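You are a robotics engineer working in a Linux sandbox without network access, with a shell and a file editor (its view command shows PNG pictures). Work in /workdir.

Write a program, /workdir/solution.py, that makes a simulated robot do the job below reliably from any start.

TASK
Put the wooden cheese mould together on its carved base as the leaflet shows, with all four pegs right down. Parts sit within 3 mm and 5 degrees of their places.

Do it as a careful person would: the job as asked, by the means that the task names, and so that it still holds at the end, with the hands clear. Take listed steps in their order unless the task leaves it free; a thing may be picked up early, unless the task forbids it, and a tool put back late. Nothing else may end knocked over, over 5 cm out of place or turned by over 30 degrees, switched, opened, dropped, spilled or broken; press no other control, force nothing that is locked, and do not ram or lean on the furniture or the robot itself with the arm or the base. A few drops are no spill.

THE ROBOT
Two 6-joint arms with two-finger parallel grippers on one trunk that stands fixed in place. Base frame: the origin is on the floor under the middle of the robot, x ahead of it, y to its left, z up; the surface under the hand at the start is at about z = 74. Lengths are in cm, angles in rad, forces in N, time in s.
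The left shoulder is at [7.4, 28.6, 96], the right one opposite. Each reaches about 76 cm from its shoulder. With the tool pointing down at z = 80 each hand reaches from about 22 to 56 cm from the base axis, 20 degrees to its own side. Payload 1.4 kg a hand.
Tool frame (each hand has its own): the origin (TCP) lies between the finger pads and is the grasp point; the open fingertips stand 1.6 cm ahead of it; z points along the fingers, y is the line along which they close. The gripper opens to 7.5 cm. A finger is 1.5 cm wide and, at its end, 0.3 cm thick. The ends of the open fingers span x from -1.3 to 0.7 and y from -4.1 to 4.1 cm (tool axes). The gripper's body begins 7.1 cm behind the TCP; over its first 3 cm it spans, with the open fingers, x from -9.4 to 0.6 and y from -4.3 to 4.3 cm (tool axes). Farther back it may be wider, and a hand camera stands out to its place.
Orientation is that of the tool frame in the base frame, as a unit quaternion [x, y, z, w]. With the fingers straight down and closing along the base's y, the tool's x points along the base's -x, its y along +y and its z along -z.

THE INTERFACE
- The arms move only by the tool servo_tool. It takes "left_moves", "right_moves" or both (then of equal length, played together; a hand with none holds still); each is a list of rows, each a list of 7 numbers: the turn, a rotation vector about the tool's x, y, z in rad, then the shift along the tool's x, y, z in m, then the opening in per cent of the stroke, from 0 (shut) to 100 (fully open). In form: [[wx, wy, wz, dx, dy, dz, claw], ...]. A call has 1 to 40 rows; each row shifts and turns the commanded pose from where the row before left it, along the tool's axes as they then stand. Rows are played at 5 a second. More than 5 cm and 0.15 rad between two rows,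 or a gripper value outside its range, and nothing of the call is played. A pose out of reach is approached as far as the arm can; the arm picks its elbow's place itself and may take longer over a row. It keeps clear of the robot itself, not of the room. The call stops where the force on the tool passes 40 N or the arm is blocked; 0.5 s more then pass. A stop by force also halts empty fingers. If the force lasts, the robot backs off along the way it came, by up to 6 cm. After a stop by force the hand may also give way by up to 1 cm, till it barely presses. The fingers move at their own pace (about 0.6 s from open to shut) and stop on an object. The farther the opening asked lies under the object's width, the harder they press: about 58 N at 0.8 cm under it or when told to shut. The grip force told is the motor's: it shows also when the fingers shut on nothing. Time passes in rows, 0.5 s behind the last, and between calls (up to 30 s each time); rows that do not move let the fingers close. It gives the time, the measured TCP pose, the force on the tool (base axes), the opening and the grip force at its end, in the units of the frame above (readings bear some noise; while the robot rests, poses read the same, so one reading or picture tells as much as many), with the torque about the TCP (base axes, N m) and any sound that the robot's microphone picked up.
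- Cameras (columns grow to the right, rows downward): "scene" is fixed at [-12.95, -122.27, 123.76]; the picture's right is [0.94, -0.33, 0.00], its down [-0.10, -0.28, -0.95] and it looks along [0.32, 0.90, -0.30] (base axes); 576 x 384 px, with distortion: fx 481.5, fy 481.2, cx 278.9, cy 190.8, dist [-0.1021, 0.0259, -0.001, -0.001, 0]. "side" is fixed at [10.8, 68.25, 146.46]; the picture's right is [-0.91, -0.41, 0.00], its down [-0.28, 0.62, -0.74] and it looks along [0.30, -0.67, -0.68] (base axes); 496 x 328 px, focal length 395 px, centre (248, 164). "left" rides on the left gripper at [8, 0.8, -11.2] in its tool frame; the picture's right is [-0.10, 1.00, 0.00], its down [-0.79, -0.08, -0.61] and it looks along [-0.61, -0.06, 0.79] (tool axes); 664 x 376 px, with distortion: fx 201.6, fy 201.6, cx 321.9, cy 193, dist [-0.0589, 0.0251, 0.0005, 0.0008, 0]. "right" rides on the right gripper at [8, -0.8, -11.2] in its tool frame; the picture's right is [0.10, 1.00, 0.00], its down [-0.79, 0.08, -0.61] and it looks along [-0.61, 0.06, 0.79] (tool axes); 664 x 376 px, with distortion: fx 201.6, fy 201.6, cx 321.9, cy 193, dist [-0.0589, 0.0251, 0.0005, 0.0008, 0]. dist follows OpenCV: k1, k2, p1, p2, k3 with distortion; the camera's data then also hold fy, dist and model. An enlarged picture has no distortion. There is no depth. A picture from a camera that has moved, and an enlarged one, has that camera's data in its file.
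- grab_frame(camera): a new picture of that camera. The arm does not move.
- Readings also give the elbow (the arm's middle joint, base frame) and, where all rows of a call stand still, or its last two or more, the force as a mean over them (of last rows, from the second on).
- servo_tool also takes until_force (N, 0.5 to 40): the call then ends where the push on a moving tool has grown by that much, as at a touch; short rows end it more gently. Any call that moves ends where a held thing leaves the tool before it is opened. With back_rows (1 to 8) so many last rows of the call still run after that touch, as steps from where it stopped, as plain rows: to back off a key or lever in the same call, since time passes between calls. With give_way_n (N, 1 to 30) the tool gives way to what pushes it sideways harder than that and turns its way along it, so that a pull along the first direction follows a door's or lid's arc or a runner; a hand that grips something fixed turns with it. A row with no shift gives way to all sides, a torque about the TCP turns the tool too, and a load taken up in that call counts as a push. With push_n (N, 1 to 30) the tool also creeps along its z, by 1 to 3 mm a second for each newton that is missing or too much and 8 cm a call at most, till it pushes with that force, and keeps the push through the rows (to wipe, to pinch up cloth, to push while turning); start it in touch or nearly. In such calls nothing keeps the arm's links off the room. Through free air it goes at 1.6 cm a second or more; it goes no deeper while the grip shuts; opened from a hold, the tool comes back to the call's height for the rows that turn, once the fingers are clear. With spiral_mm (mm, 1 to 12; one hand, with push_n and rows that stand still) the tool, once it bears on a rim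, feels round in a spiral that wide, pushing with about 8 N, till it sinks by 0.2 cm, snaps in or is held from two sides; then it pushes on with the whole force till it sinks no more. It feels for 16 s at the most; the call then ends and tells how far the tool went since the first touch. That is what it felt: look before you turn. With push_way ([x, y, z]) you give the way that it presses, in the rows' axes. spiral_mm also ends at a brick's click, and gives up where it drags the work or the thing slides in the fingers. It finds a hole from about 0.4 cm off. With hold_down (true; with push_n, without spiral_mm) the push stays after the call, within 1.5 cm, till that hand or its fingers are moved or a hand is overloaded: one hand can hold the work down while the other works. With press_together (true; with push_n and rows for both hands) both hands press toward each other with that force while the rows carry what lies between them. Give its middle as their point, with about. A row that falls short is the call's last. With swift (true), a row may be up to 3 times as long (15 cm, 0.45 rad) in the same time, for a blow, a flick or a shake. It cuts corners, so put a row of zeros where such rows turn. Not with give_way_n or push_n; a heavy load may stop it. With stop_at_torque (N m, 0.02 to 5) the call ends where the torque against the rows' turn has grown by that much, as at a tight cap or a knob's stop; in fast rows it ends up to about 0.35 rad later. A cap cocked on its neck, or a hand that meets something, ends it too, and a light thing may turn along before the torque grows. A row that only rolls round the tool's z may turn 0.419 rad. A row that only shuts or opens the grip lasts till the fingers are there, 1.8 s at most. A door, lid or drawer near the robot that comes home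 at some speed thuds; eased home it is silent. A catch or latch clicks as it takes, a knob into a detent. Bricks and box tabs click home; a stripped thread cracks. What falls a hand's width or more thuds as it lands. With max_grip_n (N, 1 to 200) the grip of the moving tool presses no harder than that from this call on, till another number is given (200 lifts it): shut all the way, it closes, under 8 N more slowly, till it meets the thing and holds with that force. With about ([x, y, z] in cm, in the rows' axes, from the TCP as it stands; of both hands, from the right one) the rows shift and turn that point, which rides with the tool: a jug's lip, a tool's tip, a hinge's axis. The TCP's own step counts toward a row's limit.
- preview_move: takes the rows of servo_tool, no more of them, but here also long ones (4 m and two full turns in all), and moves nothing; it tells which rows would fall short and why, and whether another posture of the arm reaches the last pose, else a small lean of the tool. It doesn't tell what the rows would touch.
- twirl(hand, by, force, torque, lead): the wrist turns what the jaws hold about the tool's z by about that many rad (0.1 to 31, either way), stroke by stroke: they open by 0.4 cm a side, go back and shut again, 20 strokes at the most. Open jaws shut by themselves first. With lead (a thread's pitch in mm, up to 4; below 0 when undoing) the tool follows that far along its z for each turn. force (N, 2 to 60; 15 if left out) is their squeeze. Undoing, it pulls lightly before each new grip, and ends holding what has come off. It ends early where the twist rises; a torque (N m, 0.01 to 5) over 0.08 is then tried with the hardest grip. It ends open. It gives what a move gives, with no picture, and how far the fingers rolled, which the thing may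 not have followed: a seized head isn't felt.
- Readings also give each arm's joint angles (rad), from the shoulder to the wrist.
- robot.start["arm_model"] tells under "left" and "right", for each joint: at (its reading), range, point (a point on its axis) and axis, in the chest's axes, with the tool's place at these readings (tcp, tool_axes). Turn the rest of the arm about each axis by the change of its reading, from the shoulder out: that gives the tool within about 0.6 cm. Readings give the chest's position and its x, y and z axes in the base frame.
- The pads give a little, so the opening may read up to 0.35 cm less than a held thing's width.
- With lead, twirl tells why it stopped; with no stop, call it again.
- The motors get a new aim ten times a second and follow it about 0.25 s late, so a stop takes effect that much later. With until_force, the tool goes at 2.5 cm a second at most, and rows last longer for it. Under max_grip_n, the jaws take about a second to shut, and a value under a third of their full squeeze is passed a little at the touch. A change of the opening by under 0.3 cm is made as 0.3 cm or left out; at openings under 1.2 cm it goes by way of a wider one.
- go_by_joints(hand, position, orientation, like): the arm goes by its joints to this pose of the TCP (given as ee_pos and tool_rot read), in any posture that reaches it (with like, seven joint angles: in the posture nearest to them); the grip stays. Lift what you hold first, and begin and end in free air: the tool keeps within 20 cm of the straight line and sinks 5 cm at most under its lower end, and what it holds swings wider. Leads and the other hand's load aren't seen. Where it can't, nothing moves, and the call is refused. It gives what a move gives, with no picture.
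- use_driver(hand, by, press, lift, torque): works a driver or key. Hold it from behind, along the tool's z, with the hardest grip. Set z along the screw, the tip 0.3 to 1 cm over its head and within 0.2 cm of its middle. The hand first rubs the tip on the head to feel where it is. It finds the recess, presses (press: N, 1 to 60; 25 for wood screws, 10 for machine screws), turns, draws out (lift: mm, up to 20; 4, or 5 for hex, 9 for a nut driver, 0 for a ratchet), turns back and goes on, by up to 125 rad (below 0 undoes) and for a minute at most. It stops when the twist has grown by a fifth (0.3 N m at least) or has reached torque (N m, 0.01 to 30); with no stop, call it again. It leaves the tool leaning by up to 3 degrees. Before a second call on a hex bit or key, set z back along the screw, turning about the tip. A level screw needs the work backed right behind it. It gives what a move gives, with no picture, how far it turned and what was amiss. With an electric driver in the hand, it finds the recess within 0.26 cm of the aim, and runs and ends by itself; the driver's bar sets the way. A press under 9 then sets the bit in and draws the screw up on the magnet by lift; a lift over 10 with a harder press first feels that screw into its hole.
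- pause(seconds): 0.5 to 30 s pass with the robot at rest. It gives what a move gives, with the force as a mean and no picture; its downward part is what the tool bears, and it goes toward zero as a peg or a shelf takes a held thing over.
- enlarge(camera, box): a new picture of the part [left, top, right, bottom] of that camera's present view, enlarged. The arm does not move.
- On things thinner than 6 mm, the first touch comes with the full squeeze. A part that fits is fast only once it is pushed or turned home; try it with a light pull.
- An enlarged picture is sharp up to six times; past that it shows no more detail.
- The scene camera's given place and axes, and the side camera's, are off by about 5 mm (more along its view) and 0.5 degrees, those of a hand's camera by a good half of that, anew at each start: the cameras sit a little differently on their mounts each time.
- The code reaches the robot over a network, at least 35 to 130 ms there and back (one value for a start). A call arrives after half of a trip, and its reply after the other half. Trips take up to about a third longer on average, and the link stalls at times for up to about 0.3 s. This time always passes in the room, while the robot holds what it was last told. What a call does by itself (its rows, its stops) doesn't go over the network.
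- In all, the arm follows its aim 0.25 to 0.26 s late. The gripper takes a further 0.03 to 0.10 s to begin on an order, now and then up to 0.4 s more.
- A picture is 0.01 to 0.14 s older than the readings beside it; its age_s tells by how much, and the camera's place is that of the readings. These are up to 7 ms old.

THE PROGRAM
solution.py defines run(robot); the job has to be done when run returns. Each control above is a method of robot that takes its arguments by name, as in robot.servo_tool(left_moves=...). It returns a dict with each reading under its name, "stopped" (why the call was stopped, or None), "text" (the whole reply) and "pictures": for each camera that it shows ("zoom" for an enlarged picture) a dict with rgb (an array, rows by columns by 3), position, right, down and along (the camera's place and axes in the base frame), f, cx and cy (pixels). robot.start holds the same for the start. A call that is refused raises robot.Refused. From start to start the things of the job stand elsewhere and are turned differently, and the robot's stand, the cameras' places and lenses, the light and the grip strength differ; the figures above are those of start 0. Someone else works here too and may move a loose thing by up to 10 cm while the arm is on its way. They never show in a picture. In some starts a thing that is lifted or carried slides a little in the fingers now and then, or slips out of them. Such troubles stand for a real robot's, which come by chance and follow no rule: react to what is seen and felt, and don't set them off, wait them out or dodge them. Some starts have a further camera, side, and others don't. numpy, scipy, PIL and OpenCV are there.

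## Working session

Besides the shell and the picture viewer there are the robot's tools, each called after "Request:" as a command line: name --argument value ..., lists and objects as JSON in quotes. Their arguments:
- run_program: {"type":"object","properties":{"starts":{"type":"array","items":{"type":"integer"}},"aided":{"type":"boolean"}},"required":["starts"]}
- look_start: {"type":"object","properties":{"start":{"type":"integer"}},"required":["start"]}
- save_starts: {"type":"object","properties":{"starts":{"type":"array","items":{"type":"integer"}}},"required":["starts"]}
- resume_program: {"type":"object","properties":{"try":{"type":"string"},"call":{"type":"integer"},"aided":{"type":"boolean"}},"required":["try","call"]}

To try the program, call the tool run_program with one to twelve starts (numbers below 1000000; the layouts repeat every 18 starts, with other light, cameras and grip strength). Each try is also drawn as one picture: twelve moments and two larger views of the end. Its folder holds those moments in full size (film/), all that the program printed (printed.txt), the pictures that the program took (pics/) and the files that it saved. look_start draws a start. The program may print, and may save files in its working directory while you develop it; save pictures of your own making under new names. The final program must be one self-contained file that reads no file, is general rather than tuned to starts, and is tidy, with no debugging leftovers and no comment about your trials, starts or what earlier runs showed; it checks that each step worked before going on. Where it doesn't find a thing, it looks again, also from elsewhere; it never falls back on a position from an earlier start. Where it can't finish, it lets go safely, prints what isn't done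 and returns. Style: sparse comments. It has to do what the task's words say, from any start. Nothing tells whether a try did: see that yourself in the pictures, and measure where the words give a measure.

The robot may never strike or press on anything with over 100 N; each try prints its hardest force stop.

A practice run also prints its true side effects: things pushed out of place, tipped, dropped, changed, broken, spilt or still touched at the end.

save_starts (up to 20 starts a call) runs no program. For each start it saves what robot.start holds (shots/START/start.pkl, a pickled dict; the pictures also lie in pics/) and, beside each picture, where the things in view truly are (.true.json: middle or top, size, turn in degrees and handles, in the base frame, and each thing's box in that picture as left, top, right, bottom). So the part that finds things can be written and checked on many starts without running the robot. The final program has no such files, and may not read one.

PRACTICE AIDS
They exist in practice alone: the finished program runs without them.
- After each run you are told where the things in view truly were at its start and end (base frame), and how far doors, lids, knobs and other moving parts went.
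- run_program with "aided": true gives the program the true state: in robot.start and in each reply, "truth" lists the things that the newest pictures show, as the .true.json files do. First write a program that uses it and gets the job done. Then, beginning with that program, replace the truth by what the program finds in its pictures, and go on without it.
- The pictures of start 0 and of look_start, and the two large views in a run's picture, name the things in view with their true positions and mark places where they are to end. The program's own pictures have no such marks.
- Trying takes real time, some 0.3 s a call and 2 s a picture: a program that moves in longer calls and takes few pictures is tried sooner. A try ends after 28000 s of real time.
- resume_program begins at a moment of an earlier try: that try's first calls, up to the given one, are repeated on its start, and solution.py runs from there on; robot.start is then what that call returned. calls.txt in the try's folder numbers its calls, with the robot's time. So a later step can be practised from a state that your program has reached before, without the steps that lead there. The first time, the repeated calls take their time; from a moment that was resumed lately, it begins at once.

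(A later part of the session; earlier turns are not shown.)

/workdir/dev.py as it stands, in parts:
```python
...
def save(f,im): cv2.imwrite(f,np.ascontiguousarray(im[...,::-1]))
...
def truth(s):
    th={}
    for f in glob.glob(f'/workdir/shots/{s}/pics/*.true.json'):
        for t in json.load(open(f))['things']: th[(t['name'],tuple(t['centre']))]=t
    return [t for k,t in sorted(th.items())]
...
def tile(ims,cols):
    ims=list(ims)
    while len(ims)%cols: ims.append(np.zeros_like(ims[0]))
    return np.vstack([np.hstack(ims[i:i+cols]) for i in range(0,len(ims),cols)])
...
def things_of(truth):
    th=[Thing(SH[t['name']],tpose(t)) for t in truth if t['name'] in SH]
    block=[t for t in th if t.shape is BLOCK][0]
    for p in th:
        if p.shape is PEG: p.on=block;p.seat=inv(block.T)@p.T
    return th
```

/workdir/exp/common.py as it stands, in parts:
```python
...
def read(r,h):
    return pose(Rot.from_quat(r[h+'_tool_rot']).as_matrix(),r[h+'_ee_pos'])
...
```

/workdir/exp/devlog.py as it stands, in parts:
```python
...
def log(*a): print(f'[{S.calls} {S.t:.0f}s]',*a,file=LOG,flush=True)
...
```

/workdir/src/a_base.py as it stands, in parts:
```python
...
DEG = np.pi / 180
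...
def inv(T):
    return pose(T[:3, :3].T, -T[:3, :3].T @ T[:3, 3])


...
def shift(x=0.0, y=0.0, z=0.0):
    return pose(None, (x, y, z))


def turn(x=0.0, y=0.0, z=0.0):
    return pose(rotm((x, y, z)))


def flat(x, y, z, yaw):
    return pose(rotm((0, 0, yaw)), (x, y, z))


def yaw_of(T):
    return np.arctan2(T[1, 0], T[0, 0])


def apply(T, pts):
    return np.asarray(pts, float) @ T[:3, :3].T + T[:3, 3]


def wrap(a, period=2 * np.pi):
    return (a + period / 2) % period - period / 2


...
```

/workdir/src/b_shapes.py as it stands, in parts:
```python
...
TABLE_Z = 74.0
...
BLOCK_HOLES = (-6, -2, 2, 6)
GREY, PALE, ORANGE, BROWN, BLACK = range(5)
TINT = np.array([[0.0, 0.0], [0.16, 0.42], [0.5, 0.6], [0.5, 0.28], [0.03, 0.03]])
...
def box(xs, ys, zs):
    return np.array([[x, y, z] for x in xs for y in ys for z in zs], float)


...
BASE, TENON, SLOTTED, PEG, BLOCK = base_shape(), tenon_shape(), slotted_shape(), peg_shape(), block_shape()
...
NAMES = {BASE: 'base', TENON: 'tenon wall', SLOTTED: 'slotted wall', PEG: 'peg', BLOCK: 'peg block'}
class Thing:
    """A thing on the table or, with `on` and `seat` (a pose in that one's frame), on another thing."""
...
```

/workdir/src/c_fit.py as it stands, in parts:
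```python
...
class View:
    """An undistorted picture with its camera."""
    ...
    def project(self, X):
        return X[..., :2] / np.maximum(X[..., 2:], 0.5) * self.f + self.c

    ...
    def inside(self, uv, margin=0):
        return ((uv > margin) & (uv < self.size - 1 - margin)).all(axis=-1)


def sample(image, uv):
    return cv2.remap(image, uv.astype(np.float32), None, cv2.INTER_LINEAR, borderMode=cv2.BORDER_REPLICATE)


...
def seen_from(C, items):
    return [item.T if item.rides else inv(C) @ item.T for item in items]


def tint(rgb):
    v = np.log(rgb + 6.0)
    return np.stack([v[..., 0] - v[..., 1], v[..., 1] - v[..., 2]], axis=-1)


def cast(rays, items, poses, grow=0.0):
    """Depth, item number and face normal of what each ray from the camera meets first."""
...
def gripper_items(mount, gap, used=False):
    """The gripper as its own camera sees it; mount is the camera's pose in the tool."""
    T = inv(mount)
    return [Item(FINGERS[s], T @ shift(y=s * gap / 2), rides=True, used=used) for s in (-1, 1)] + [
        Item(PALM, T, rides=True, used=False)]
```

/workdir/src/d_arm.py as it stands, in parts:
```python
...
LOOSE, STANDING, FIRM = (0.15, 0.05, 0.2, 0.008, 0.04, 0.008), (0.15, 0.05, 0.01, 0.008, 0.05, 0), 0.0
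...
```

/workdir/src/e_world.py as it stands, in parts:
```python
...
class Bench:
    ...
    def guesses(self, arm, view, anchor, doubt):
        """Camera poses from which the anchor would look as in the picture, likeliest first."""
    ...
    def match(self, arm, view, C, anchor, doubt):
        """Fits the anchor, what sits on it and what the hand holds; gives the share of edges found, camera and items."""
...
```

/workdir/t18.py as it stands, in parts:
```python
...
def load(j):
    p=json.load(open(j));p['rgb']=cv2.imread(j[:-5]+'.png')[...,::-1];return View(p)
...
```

View /workdir/v/a.png

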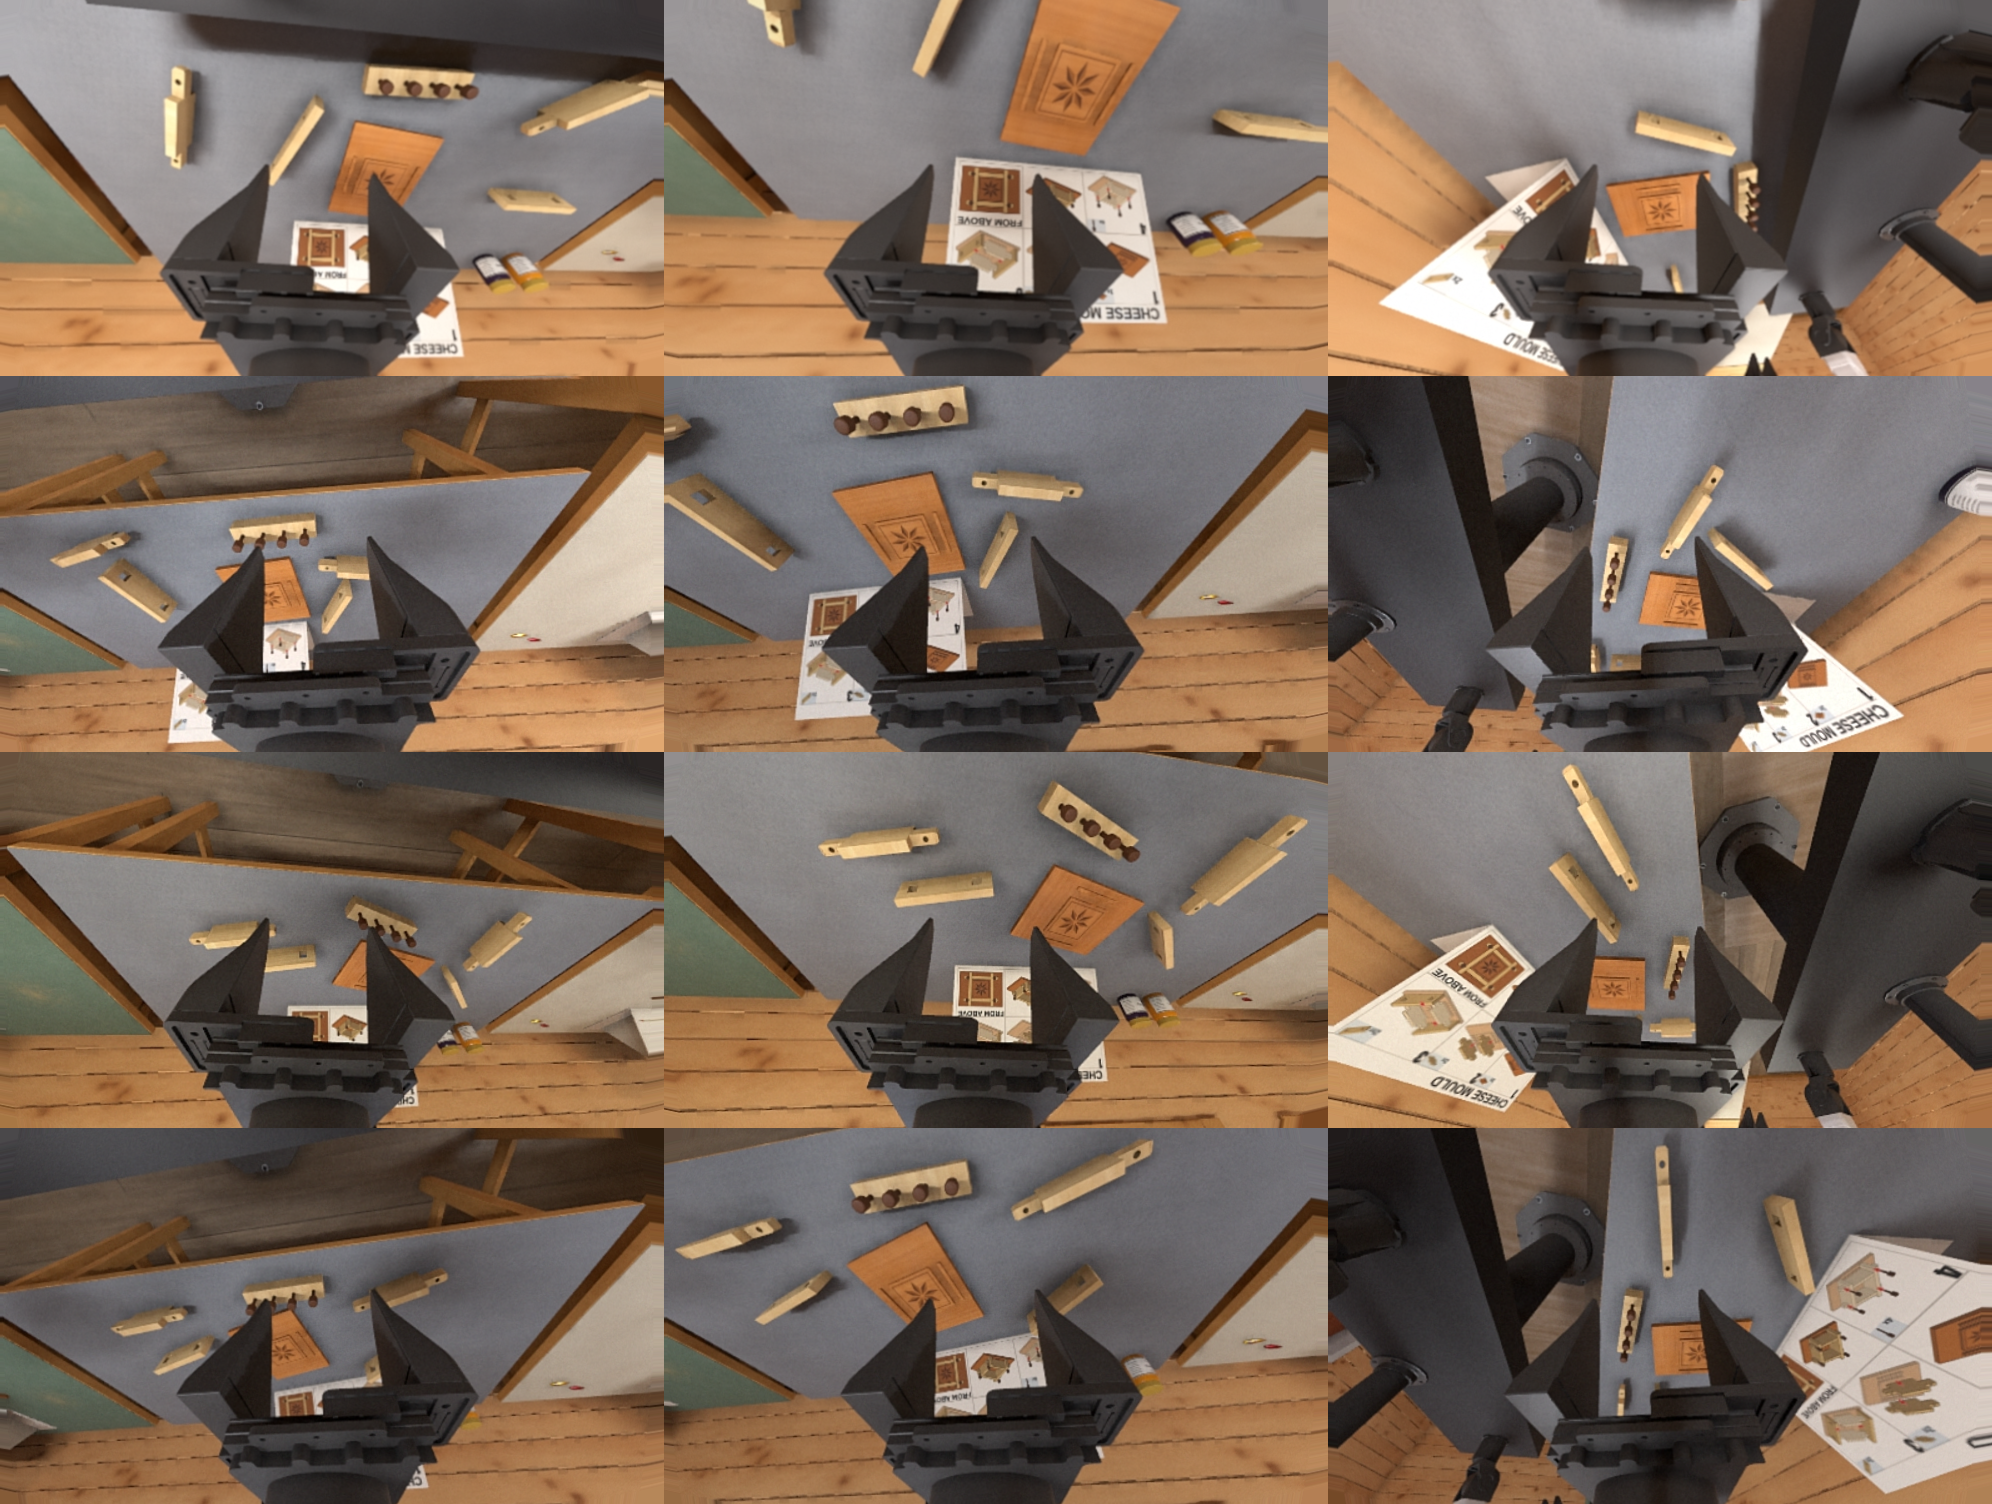

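```bash
cd /workdir && cat > t23.py <<'E'
import re,glob,numpy as np,collections
sh=collections.defaultdict(list)
for f in glob.glob('runs/034_*/log.txt'):
    for l in open(f):
        m=re.search(r'look \w+ (.+?) (\d\.\d\d) \[',l)
        if m: sh['anchor '+m[1]].append(float(m[2]))
        m=re.search(r'\]\s+(HELD)?\s+(tenon|slott|peg) (\d\.\d\d) \[',l)
        if m: sh[(m[1] or 'seated')+' '+m[2]].append(float(m[3]))
for k,v in sorted(sh.items()): print(k,len(v),np.percentile(v,[0,1,5,25,50,75]).round(2))
E
python3 t23.py; for r in 032_start15 033_start15 034_start15; do echo $r; grep -E "HELD|MOVE|TROUBLE|STOP|TEXT|claw" runs/$r/log.txt | sed -E 's/ +/ /g; s/\[ /[/g' | awk '/HELD/{n=split($0,a,"grip");print $1,$2,$4,$5,a[2];next}{print}' | cut -c1-110 | head -60; done
python3 - <<'E'
import sys;sys.path.insert(0,'/workdir')
from dev import *
for s in range(18):
    tr=truth(s);l=[t for t in tr if t['name']=='leaflet'];b=[t for t in tr if t['name']=='carved mould base'][0]
    print(s,b['centre'][:2],[(t['centre'],t['size'],t['yaw'],t['tilt']) for t in l])
E
```

```text
HELD peg 473 [0.   0.05 0.1  0.89 0.96 0.99]
HELD slott 128 [0.59 0.61 0.72 0.94 0.98 1.  ]
HELD tenon 108 [0.1  0.12 0.13 0.92 0.96 0.98]
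anchor base 813 [0.29 0.77 0.83 0.88 0.91 0.94]
anchor peg block 66 [0.86 0.87 0.91 0.95 0.97 0.97]
anchor slotted wall 36 [0.84 0.85 0.88 0.94 0.96 0.97]
anchor tenon wall 42 [0.84 0.85 0.87 0.94 0.95 0.96]
seated peg 824 [0.   0.   0.   0.   0.   0.89]
seated slott 1122 [0.   0.   0.   0.85 0.94 0.97]
seated tenon 1407 [0.   0.   0.   0.86 0.93 0.96]
032_start15
[2 0s] MOVE tenon wall [48.00 -12.70] seat [0.00 5.82] risk 2.8 left skew 24 hold [-0.18 0.00 4.98] tilt 15 ya
[4 9s] claw 3.2 3.16
[12 23s] claw 0 1.54
[15 33s] tenon 0.93  [0.09 -0.00 5.32]
[17 36s] tenon 0.97  [0.09 0.00 5.32]
[26 51s] tenon 0.97  [0.09 -0.00 5.33]
[30 56s] tenon 0.97  [0.09 0.00 5.33]
[31 57s] claw 3.2 3.25
[33 60s] MOVE tenon wall [31.50 36.20] seat [0.00 -5.82] risk 0.0 left skew 0 hold [-0.06 0.00 5.00] tilt 5 ya
[39 70s] claw 0 1.54
[42 78s] tenon 0.97  [-0.06 -0.00 4.92]
[44 81s] tenon 0.98  [-0.06 0.01 4.92]
[54 96s] tenon 0.97  [-0.06 0.01 4.92]
[58 101s] tenon 0.98  [-0.06 0.02 4.91]
[59 102s] claw 3.2 3.22
[61 105s] MOVE slotted wall [35.00 -30.10] seat [5.80 0.00] risk 1.1 right skew 0 hold [-0.35 0.00 4.91] tilt 
[63 112s] claw 3.2 3.16
[72 127s] claw 0 1.57
[74 133s] STOPPED stopped in row 13 (right hand): the held thing left the tool; the commanded pose is now the 
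[74 133s] TROUBLE a slotted wall slipped out of the right hand
033_start15
[2 0s] MOVE tenon wall [48.00 -12.70] seat [0.00 5.82] risk 2.8 left skew 24 hold [-0.18 0.00 4.98] tilt 15 ya
[4 9s] claw 3.2 3.16
[10 19s] claw 0 1.54
[13 30s] tenon 0.93  [-0.03 -0.02 5.25]
[15 32s] tenon 0.97  [-0.02 -0.02 5.19]
[22 41s] tenon 0.97  [-0.02 -0.01 5.19]
[26 46s] tenon 0.97  [-0.02 0.00 5.18]
[27 47s] claw 3.2 3.25
[29 50s] MOVE tenon wall [31.50 36.20] seat [0.00 -5.82] risk 0.0 left skew 0 hold [-0.06 0.00 5.00] tilt 5 ya
[35 61s] claw 0 1.54
[38 69s] tenon 0.84  [-0.03 -0.01 6.36]
[40 71s] tenon 0.98  [-0.17 0.00 6.92]
[54 89s] tenon 0.97  [-0.17 0.01 6.92]
[58 94s] tenon 0.98  [-0.18 0.01 6.93]
[59 96s] claw 3.2 3.19
[61 98s] MOVE slotted wall [35.00 -30.10] seat [5.80 0.00] risk 1.1 right skew 0 hold [-0.35 0.00 4.91] tilt 3
[63 105s] claw 3.2 3.16
[74 122s] claw 0 1.57
[77 132s] slott 0.92  [-0.30 0.08 4.48]
[79 135s] slott 0.93  [-0.29 0.09 4.44]
[84 141s] slott 0.95  [-0.30 0.08 4.46]
[85 143s] claw 2.3 2.26
[86 144s] claw 0 1.57
[91 147s] slott 0.93  [-0.37 0.08 4.60]
[95 151s] slott 0.93  [-0.37 0.08 4.60]
[99 155s] slott 0.93  [-0.37 0.08 4.60]
[100 157s] claw 2.3 2.26
[101 158s] claw 0 1.57
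[104 161s] slott 0.91  [-0.43 0.09 4.60]
[106 163s] slott 0.91  [-0.43 0.09 4.60]
[109 169s] slott 0.88  [-0.43 0.09 4.60]
[112 172s] slott 0.87  [-0.43 0.09 4.60]
[113 173s] claw 3.2 3.16
[115 176s] MOVE slotted wall [43.70 42.50] seat [-5.80 0.00] risk 0.0 left skew 0 hold [-0.06 0.00 5.00] tilt 
[122 194s] claw 0 1.57
[125 206s] slott 1.00  [-0.31 0.01 5.13]
[127 209s] slott 1.00  [-0.31 -0.00 5.09]
[133 216s] slott 1.00  [-0.31 0.00 5.09]
[134 218s] claw 2.3 2.26
[135 220s] claw 0 1.57
[138 223s] slott 1.00  [-0.32 -0.01 5.10]
[140 225s] slott 1.00  [-0.32 -0.01 5.10]
[142 227s] slott 1.00  [-0.32 -0.01 5.10]
[145 233s] slott 1.00  [-0.32 -0.01 5.10]
[148 236s] slott 0.98  [-0.32 -0.01 5.10]
[149 237s] claw 3.2 3.16
[151 240s] MOVE peg [28.13 2.64] seat [7.20 5.82] risk 3.0 left skew 0 hold [0.24 0.00 7.01] tilt -20 yaw 98
[152 242s] claw 2.9 2.87
[158 252s] claw 0 1.54
[161 262s] peg 1.00  [0.12 0.01 7.11]
[163 265s] peg 0.93  [0.12 0.01 7.12]
[165 267s] peg 0.91  [0.11 -0.00 7.09]
[167 270s] peg 0.81  [0.11 -0.00 7.09]
[172 275s] peg 0.76  [0.11 -0.00 7.09]
[177 282s] peg 0.75  [0.11 -0.00 7.09]
[183 290s] peg 1.00  [0.11 -0.00 7.09]
[186 293s] peg 1.00  [0.11 -0.00 7.09]
[189 296s] peg 1.00  [0.11 -0.00 7.09]
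[192 300s] peg 1.00  [0.11 -0.00 7.09]
[195 303s] peg 0.78  [0.11 -0.00 7.09]
034_start15
[2 0s] MOVE tenon wall [48.00 -12.70] seat [0.00 5.82] risk 2.8 left skew 24 hold [-0.18 0.00 4.98] tilt 15 ya
[4 9s] claw 3.2 3.16
[11 21s] claw 0 1.54
[13 26s] STOPPED stopped in row 7 (left hand): the held thing left the tool; the commanded pose is now the mea
[13 26s] TROUBLE a tenon wall slipped out of the left hand
0 [41.7, -7.4] [([67.3, -5.7, 87.3], [42.0, 19.3, 26.5], -92.0, 0)]
1 [55.3, 11.1] []
2 [57.3, 6.7] []
3 [44.2, -3.0] [([72.4, -15.8, 87.3], [42.0, 19.3, 26.5], -93.0, 0)]
4 [58.2, 0.9] []
5 [51.1, -12.7] []
6 [51.8, 0.1] []
7 [46.7, 3.7] []
8 [37.5, 7.3] [([64.1, 1.9, 87.3], [42.0, 19.3, 26.5], -86.0, 0)]
9 [56.8, 7.3] []
10 [58.5, -2.3] []
11 [38.9, 9.6] [([67.1, 23.4, 87.3], [42.0, 19.3, 26.5], -96.0, 0)]
12 [49.8, 0.0] [([72.6, 11.5, 87.3], [42.0, 19.3, 26.5], -89.0, 0)]
13 [41.8, -1.0] [([69.4, 4.7, 87.3], [42.0, 19.3, 26.5], -97.0, 0)]
14 [44.1, -2.2] [([71.3, 0.4, 87.3], [42.0, 19.3, 26.5], -93.0, 0)]
15 [47.6, 10.9] [([74.2, 12.2, 87.3], [42.0, 19.3, 26.5], -94.0, 0)]
16 [42.4, 6.2] [([69.7, -2.5, 87.3], [42.0, 19.3, 26.5], -90.0, 0)]
17 [48.4, -5.3] [([75.2, 3.6, 87.3], [42.0, 19.3, 26.5], -84.0, 0)]
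```

```bash
cd /workdir && cat > t24.py <<'E'
from dev import *
def nominal(e): return inv(e['T'])@View(e['pic']).C
def colours(view,C,hiders):
    hue=tint(view.soft)
    uv=view.project(apply(inv(C),box(np.arange(30,60,2),np.arange(-50,51,2),(TABLE_Z,))))
    hue-=np.median(sample(hue,uv[view.inside(uv)][None])[0],axis=0)
    kind=np.linalg.norm(hue[:,:,None]-TINT[:BLACK],axis=3).argmin(2)
    w,h=view.size//4
    rays=view.rays(box(np.arange(w)*4+1.5,np.arange(h)*4+1.5,(0,))[:,:2])
    hidden=cast(rays,hiders,seen_from(C,hiders),0.4)[1].reshape(w,h).T>=0
    kind[cv2.resize(hidden.astype(np.uint8),tuple(map(int,view.size)))>0]=BLACK
    return kind
if __name__=='__main__':
  ims=[]
  for s in range(12):
    L=[e for e in pickle.load(open(f'runs/018_start{s}/log.pkl','rb')) if e['kind']=='wide']
    e=L[[0,1,3,4][s%4]];v=View(e['pic'])
    k=colours(v,v.C,gripper_items(nominal(e),7.5))
    ims.append(np.array([[90,90,90],[255,255,0],[255,100,0],[0,0,255],[0,0,0]],np.uint8)[k])
  save('v/a.png',cv2.resize(tile(ims,3),None,fx=.75,fy=.75,interpolation=cv2.INTER_AREA))
E
python3 t24.py
```

```text
(no output)
```

View /workdir/v/a.png

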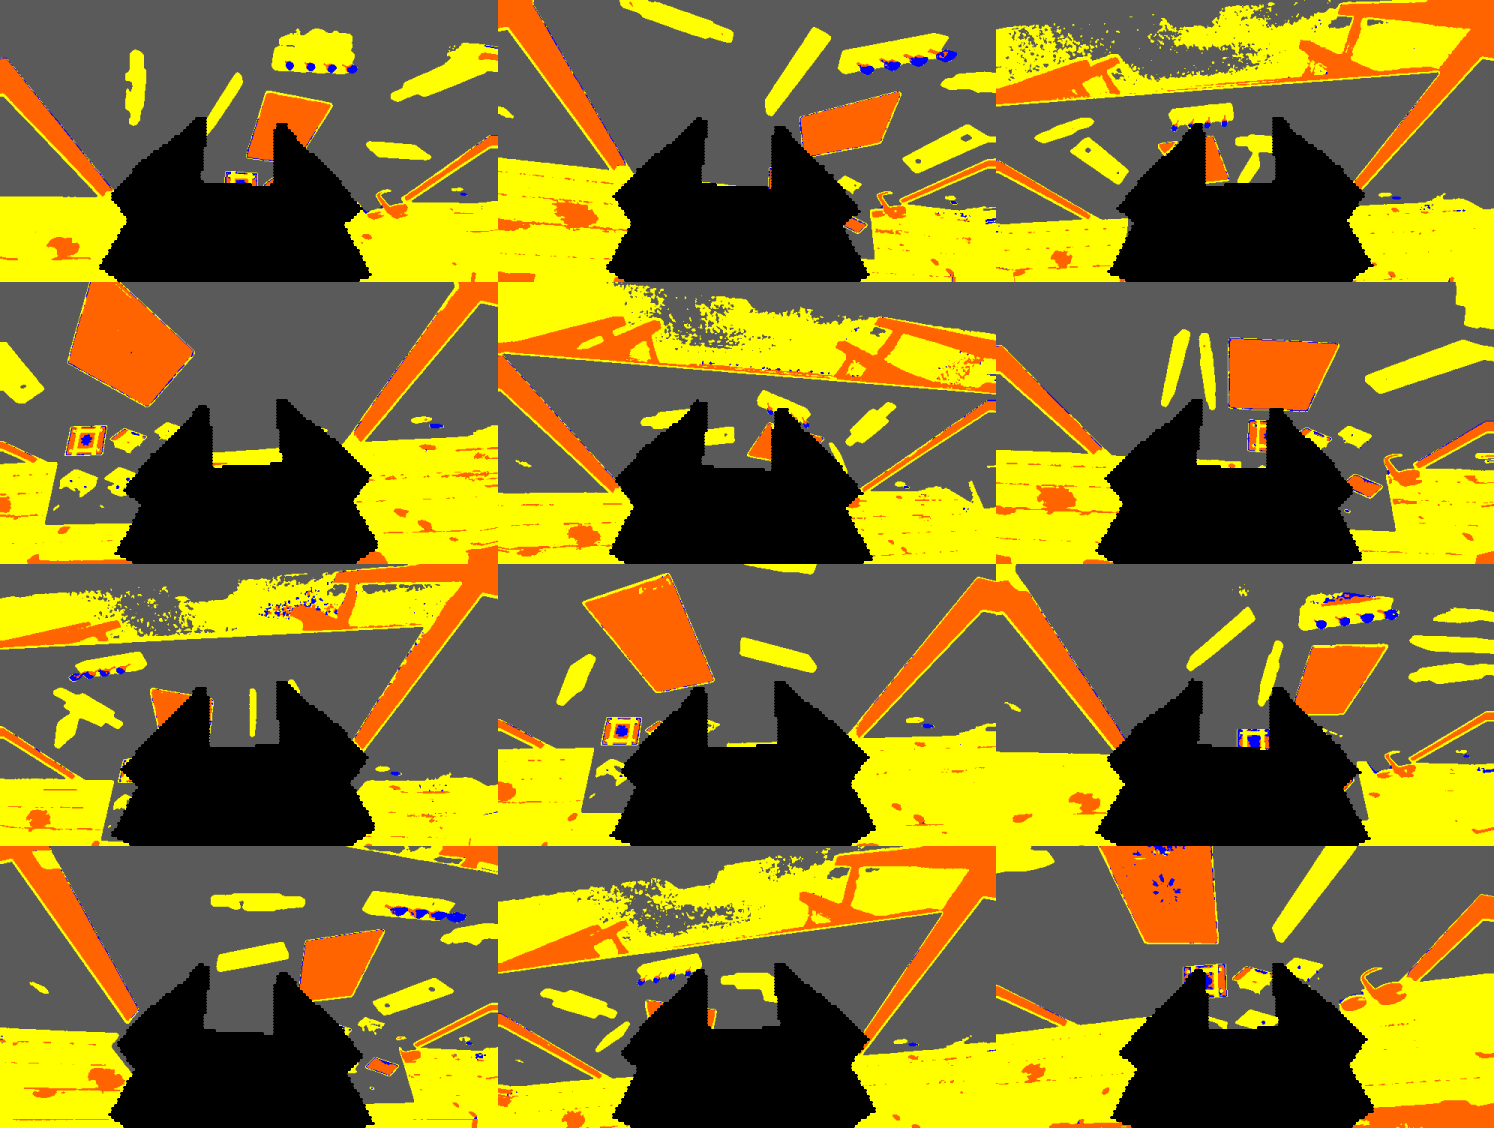

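```bash
cd /workdir && cp -r src src_034 && cat > src/f_find.py <<'E'


# ---------------------------------------------------------------- finding things

def colours(view, C, hiders):
    """Each pixel's colour; BLACK where the hiders are."""
    shade = np.dstack([tint(view.soft), np.log(view.soft.mean(2) + 12)])
    uv = view.project(apply(inv(C), box(np.arange(28, 62, 2), np.arange(-50, 51, 2), (TABLE_Z,))))
    shade -= np.median(sample(shade, uv[view.inside(uv)][None])[0], axis=0)
    colour = np.linalg.norm(shade[:, :, None, :2] - TINT[:BLACK], axis=3).argmin(2)
    colour[(colour == PALE) & (shade[..., 2] < -0.55)] = GREY
    w, h = view.size // 4
    rays = view.rays(box(range(w), range(h), (0,))[:, :2] * 4 + 1.5)
    hidden = cast(rays, hiders, seen_from(C, hiders), 0.3)[1].reshape(w, h).T >= 0
    return np.where(cv2.resize(hidden.astype(np.uint8), colour.shape[::-1]), BLACK, colour)


def probes(shape):
    """Points spread over a shape's edges."""
    ends = np.vstack([s.pts[s.edges[:, :2]] for s in shape.solids])
    pts = np.vstack([ends[:, 0] + t * (ends[:, 1] - ends[:, 0]) for t in np.linspace(0, 1, 9)])
    chosen = [pts[0]]
    for _ in range(40):
        chosen.append(pts[np.linalg.norm(pts[:, None] - chosen, axis=2).min(1).argmax()])
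    return np.array(chosen)


def candidates(view, C, colour, shape, rest, yaw):
    """Poses on the table in which a shape that rests so would fill a patch of its colour, best first."""
    mask = np.isin(colour, (PALE, BROWN) if shape is BLOCK else shape.colour).astype(np.uint8)
    mask = cv2.morphologyEx(mask, cv2.MORPH_OPEN, np.ones((3, 3), np.uint8))
    inward = cv2.distanceTransform(mask, cv2.DIST_L2, 3) - cv2.distanceTransform(1 - mask, cv2.DIST_L2, 3)
    hidden = np.isin(colour, (BLACK, PALE, BROWN) if shape is BASE else BLACK).astype(np.float32)

    def misfit(pts):
        X = apply(inv(C), pts)
        uv = view.project(X)
        return sample(inward, uv) * X[..., 2] / view.f, (sample(hidden, uv) > 0) | ~view.inside(uv) | (X[..., 2] < 5)

    pts = apply(rest, probes(shape))
    step = 0.5 if shape is PEG else 1.0
    spots = box(np.arange(14, 70, step), np.arange(-60, 61, step), (TABLE_Z,))
    spots = spots[np.linalg.norm(spots[:, :2] - C[:2, 3], axis=1) < 38]
    depth, unseen = misfit(spots[:, None] + pts.mean(0))
    spots = spots[(depth[:, 0] > -0.5) | unseen[:, 0] & (shape is BASE)]
    if not len(spots):
        return
    yaws = yaw + np.arange(-90, 270 if shape is PEG else 90, 7.5) * DEG
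    cost = []
    for a in yaws:
        depth, unseen = misfit(spots[:, None] + apply(turn(z=a), pts))
        outside = np.where(unseen, 0.35, np.clip(-depth, 0, 1.5)).mean(1)
        rim = np.sort(np.where(unseen, 1.0, np.clip(depth, 0, 2)), axis=1)[:, :len(pts) // 2].mean(1)
        cost.append(outside + 0.4 * rim)
    cost, best = np.min(cost, axis=0), np.argmin(cost, axis=0)
    for _ in range(5):
        k = cost.argmin()
        if cost[k] > 0.45:
            break
        yield flat(*spots[k], yaws[best[k]]) @ rest, cost[k]
        cost[np.linalg.norm(spots - spots[k], axis=1) < 5] = 9
E
cat > t25.py <<'E'
from dev import *
exec(open('src/f_find.py').read())
import time
class A: pass
def fake(e):
    a=A();v=View(e['pic']);a.T=e['T'];a.mount=inv(e['T'])@v.C;a.gap=7.5;a.held=None;a.slack=FIRM;return a,v
def family(shape,T):
    root=Thing(shape,T)
    return [root]+([Thing(PEG,T@shift(x,0,0.5),root,shift(x,0,0.5)) for x in BLOCK_HOLES] if shape is BLOCK else [])
b=Bench.__new__(Bench)
rows=[]
for s in map(int,sys.argv[1:]):
    L=[e for e in pickle.load(open(f'runs/018_start{s}/log.pkl','rb')) if e['kind']=='wide']
    tr=[t for t in things_of(truth(s)) if t.shape is not PEG]
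    for i,e in enumerate(L):
        a,v=fake(e);C=v.C;t0=time.time()
        col=colours(v,C,gripper_items(a.mount,7.5))
        for shape in (BASE,BLOCK,TENON,SLOTTED):
            for T,c in candidates(v,C,col,shape,np.eye(4),0):
                b.things=family(shape,T)
                sh,C2,items=b.match(a,v,next(b.guesses(a,v,b.things[0],1.5)),b.things[0],3)
                near=min(tr,key=lambda t:np.linalg.norm(t.T[:2,3]-T[:2,3]))
                ok=near.shape is shape and np.linalg.norm(near.T[:2,3]-T[:2,3])<7 and abs(wrap(yaw_of(near.T)-yaw_of(T),np.pi))<0.3
                rows.append((s,i,NAMES[shape],c,sh,items[0].seen,ok,tr.index(near) if ok else -1,np.linalg.norm(near.T[:2,3]-T[:2,3])))
    print(s,'%.1f'%(time.time()-t0),[(t.name[:5],['%d:%.2f'%(r[1],r[4]) for r in rows if r[0]==s and r[7]==k]) for k,t in enumerate(tr)].__str__().replace("'",""))
    print('    false',['%d %s c%.2f %.2f d%.0f'%(r[1],r[2][:5],r[3],r[4],r[8]) for r in rows if r[0]==s and not r[6] and r[4]>0.6],sum(1 for r in rows if r[0]==s and not r[6]))
print('true cost',np.percentile([r[3] for r in rows if r[6] and r[4]>0.7],[50,90,99,100]),'dist',np.percentile([r[8] for r in rows if r[6]],[50,90,100]))
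E
python3 t25.py 0 1 2 3 4 5
```

```text
0 1.5 [(base, [0:0.66, 1:0.51, 4:0.80]), (peg b, [0:0.77, 2:0.84, 3:0.91, 3:0.69, 3:0.69]), (slott, [0:0.86, 0:0.76, 1:0.95, 2:0.89, 2:0.30]), (slott, [3:0.85, 4:0.90, 4:0.49, 5:0.87, 5:0.54]), (tenon, [3:0.88, 3:0.52, 5:0.90, 5:0.36]), (tenon, [0:0.87])]
    false ['0 slott c0.35 0.65 d10', '1 tenon c0.31 0.68 d1', '3 tenon c0.11 0.61 d3', '3 slott c0.18 0.72 d3', '3 slott c0.30 0.64 d7', '5 slott c0.25 0.63 d2'] 47
1 2.1 [(base, []), (peg b, [0:0.92, 1:0.95, 1:0.61, 3:0.91, 4:0.95]), (slott, [1:0.91, 2:0.84, 2:0.22, 4:0.90]), (slott, [4:0.81, 5:0.87]), (tenon, [4:0.72]), (tenon, [1:0.83, 2:0.93])]
    false ['1 slott c0.18 0.61 d1', '1 slott c0.35 0.63 d5', '2 tenon c0.35 0.63 d8', '2 slott c0.24 0.96 d0', '2 slott c0.33 0.81 d5', '4 peg b c0.35 0.87 d7', '4 slott c0.20 0.81 d4', '4 slott c0.32 0.65 d3', '5 tenon c0.15 0.61 d2'] 75
2 2.2 [(base, [1:0.69, 4:0.77]), (peg b, [1:0.90, 3:0.91, 4:0.96, 5:0.89]), (slott, [0:0.69, 1:0.96, 1:0.78, 1:0.85, 2:0.51, 2:0.66]), (slott, [4:0.85]), (tenon, [1:0.86, 2:0.79, 2:0.40]), (tenon, [4:0.90, 5:0.87])]
    false ['0 tenon c0.09 0.70 d2', '1 tenon c0.07 0.83 d1', '1 slott c0.18 0.67 d1', '1 slott c0.22 0.63 d3', '2 slott c0.22 0.65 d1', '4 slott c0.16 0.79 d1', '5 tenon c0.28 0.62 d1', '5 slott c0.28 0.63 d1'] 67
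3 2.0 [(base, []), (peg b, [0:0.75, 0:0.51, 0:0.52, 2:0.77, 2:0.58, 3:0.75, 3:0.64]), (slott, [3:0.89, 5:0.88, 5:0.31]), (slott, [0:0.92, 1:0.94, 1:0.84, 1:0.81, 2:0.88]), (tenon, [3:0.87, 5:0.83]), (tenon, [0:0.78, 2:0.55, 2:0.86])]
    false ['0 tenon c0.21 0.82 d2', '1 tenon c0.09 0.76 d1', '3 slott c0.18 0.92 d2'] 57
4 2.0 [(base, []), (peg b, [1:0.91, 2:0.76, 3:0.88, 4:0.95, 4:0.67]), (slott, [1:0.91, 2:0.89]), (slott, [4:0.81, 5:0.83]), (tenon, [4:0.92, 4:0.61, 5:0.88, 5:0.30]), (tenon, [1:0.88, 2:0.90])]
    false ['1 peg b c0.40 0.68 d19', '1 tenon c0.34 0.87 d17', '1 tenon c0.42 0.72 d17', '1 slott c0.34 0.95 d17', '1 slott c0.37 0.89 d17', '2 slott c0.22 0.64 d1', '3 slott c0.12 0.75 d1', '4 peg b c0.42 0.73 d10', '4 tenon c0.28 0.82 d8', '4 slott c0.11 0.92 d2', '4 slott c0.13 0.77 d4', '4 slott c0.25 0.92 d8', '5 tenon c0.40 0.63 d4'] 74
5 2.1 [(base, [1:0.81]), (peg b, [0:0.92, 2:0.90, 2:0.70]), (slott, [1:0.64, 4:0.78, 4:0.56, 5:0.79, 5:0.48]), (slott, [1:0.78, 1:0.55, 1:0.64, 2:0.87]), (tenon, [3:0.89, 4:0.84]), (tenon, [0:0.77, 1:0.76, 2:0.86])]
    false ['4 slott c0.41 0.67 d8', '4 slott c0.42 0.66 d2', '5 tenon c0.10 0.71 d2'] 62
true cost [0.19 0.34 0.42 0.43] dist [2.16 5.34 6.63]
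```

```bash
cd /workdir && cat > t26.py <<'E'
import re,glob,numpy as np,collections
np.set_printoptions(precision=2,suppress=True,linewidth=200)
D=collections.defaultdict(list)
for f in glob.glob('runs/034_*/log.txt')+glob.glob('runs/033_*/log.txt'):
    if re.search(r'034_start(2|6|9)/',f): continue
    rel=False;fresh=False
    for l in open(f):
        if '>> release' in l: rel=True;fresh=False
        elif 'look' in l: fresh=rel;rel=False
        m=re.search(r'\]\s+(tenon|slott|peg) (\d\.\d\d) \[(.*?)\] true-est \[(.*?)\]',l)
        if m and float(m[2])>0.6:
            D[m[1],fresh].append(np.array(m[4].split(),float))
for k,v in sorted(D.items()):
    v=np.array(v);print(k,len(v),'mean',v.mean(0),'p50',np.percentile(abs(v),50,axis=0),'p90',np.percentile(abs(v),90,axis=0),'p99',np.percentile(abs(v),99,axis=0))
E
python3 t26.py; cat runs/034_start10/printed.txt | tail -5; tail -12 runs/034_start10/log.txt | sed -E 's/ +/ /g' | cut -c1-150;  tail -12 runs/034_start1/log.txt | sed -E 's/ +/ /g' | cut -c1-150
```

```text
('peg', False) 236 mean [-0.01 -0.02 -0.05] p50 [0.07 0.04 0.08] p90 [0.21 0.11 0.23] p99 [0.77 0.18 0.73]
('peg', True) 83 mean [-0.   -0.   -0.04] p50 [0.06 0.05 0.11] p90 [0.22 0.12 0.22] p99 [0.87 0.15 0.45]
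('slott', False) 1097 mean [0.02 0.01 0.03] p50 [0.04 0.04 0.01] p90 [0.12 0.13 0.06] p99 [0.54 0.22 0.54]
('slott', True) 121 mean [0.01 0.02 0.  ] p50 [0.04 0.04 0.01] p90 [0.11 0.11 0.05] p99 [0.33 0.19 0.23]
('tenon', False) 1522 mean [0.02 0.01 0.03] p50 [0.05 0.04 0.03] p90 [0.13 0.09 0.16] p99 [0.53 0.15 0.45]
('tenon', True) 172 mean [0.01 0.01 0.  ] p50 [0.05 0.04 0.02] p90 [0.11 0.09 0.07] p99 [0.17 0.14 0.19]
p0.23 p0.27 p0.29 p0.78 s0.22 s0.40 t0.11 t0.36
[447 704s] >> release
[448 706s] claw 2.9 2.96
[449 708s] slide miss [0.28 0.19 0.81] [ 0.58 -0.73 -0.03] F [0.2, 0.8, -0.2]
[450 708s] look right base 0.92 [ 50.95 -0.30 -107.79] err [-0.22] [-0.67 -0.16] f 323 
[450 708s] tenon 0.95 [ 0.22 -5.83 1.40 -0.02 -0.29 -179.80] true-est [-0.06 0.08 0.30]
[450 708s] slott 0.91 [-6.15 -0.03 1.42 -0.05 -0.00 87.80] true-est [0.34 0.03 0.38]
[450 708s] tenon 0.95 [ 0.15 5.83 1.40 -0.29 0.13 -179.82] true-est [-0.04 0.03 0.00]
[450 708s] slott 0.92 [ 5.99 -0.03 1.43 0.77 -0.12 90.50] true-est [-0.03 0.09 -0.02]
[450 708s] peg 0.00 [ -7.35 -5.80 2.35 -0.11 1.44 -15.00] true-est [ 0.40 -0.04 0.55]
[450 708s] peg 1.00 [-7.22 5.84 2.23 -0.05 -0.07 75.00] true-est [ 0.18 -0.12 0.17]
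[450 708s] peg 1.00 [ 7.42 -5.82 2.14 -0.16 0.14 180.00] true-est [0.05 0.15 0.06]
[450 708s] peg 0.93 [ 7.26 5.88 2.34 -0.43 0.18 165.00] true-est [0.03 0.03 0.06]
[332 546s] >> release
[333 547s] claw 2.9 2.94
[334 550s] slide miss [-0.00 -0.03 0.71] [-0.15 -0.54 -0.15] F [1.8, -0.4, -0.5]
[335 550s] look left base 0.86 [ 47.19 11.18 -70.25] err [-0.11] [ 0.51 -3.43] f 329 
[335 550s] tenon 0.96 [ 0.15 5.79 1.42 -0.35 0.06 -0.12] true-est [ 0.06 0.04 -0.02]
[335 550s] slott 0.98 [-5.76 -0.00 1.41 0.38 0.08 89.95] true-est [-0.04 0.09 -0.01]
[335 550s] tenon 0.70 [ 0.18 -5.80 1.40 0.15 0.11 0.40] true-est [-0.05 0.05 0.00]
[335 550s] slott 0.81 [ 6.09 -0.00 1.39 -0.05 -0.03 90.38] true-est [0.05 0.01 0.01]
[335 550s] peg 0.96 [-7.12 -5.87 2.42 -1.11 1.60 -0.02] true-est [-0.03 0.08 -0.12]
[335 550s] peg 0.00 [ 7.39 -5.76 2.25 -0.19 -0.00 135.00] true-est [-0.07 -0.03 0.05]
[335 550s] peg 0.92 [-7.07 5.81 2.32 -0.12 0.15 -0.00] true-est [ 0.09 0.07 -0.12]
[335 550s] peg 0.94 [ 7.40 5.88 2.17 -0.06 -0.50 90.00] true-est [-0.00 -0.04 0.13]
```

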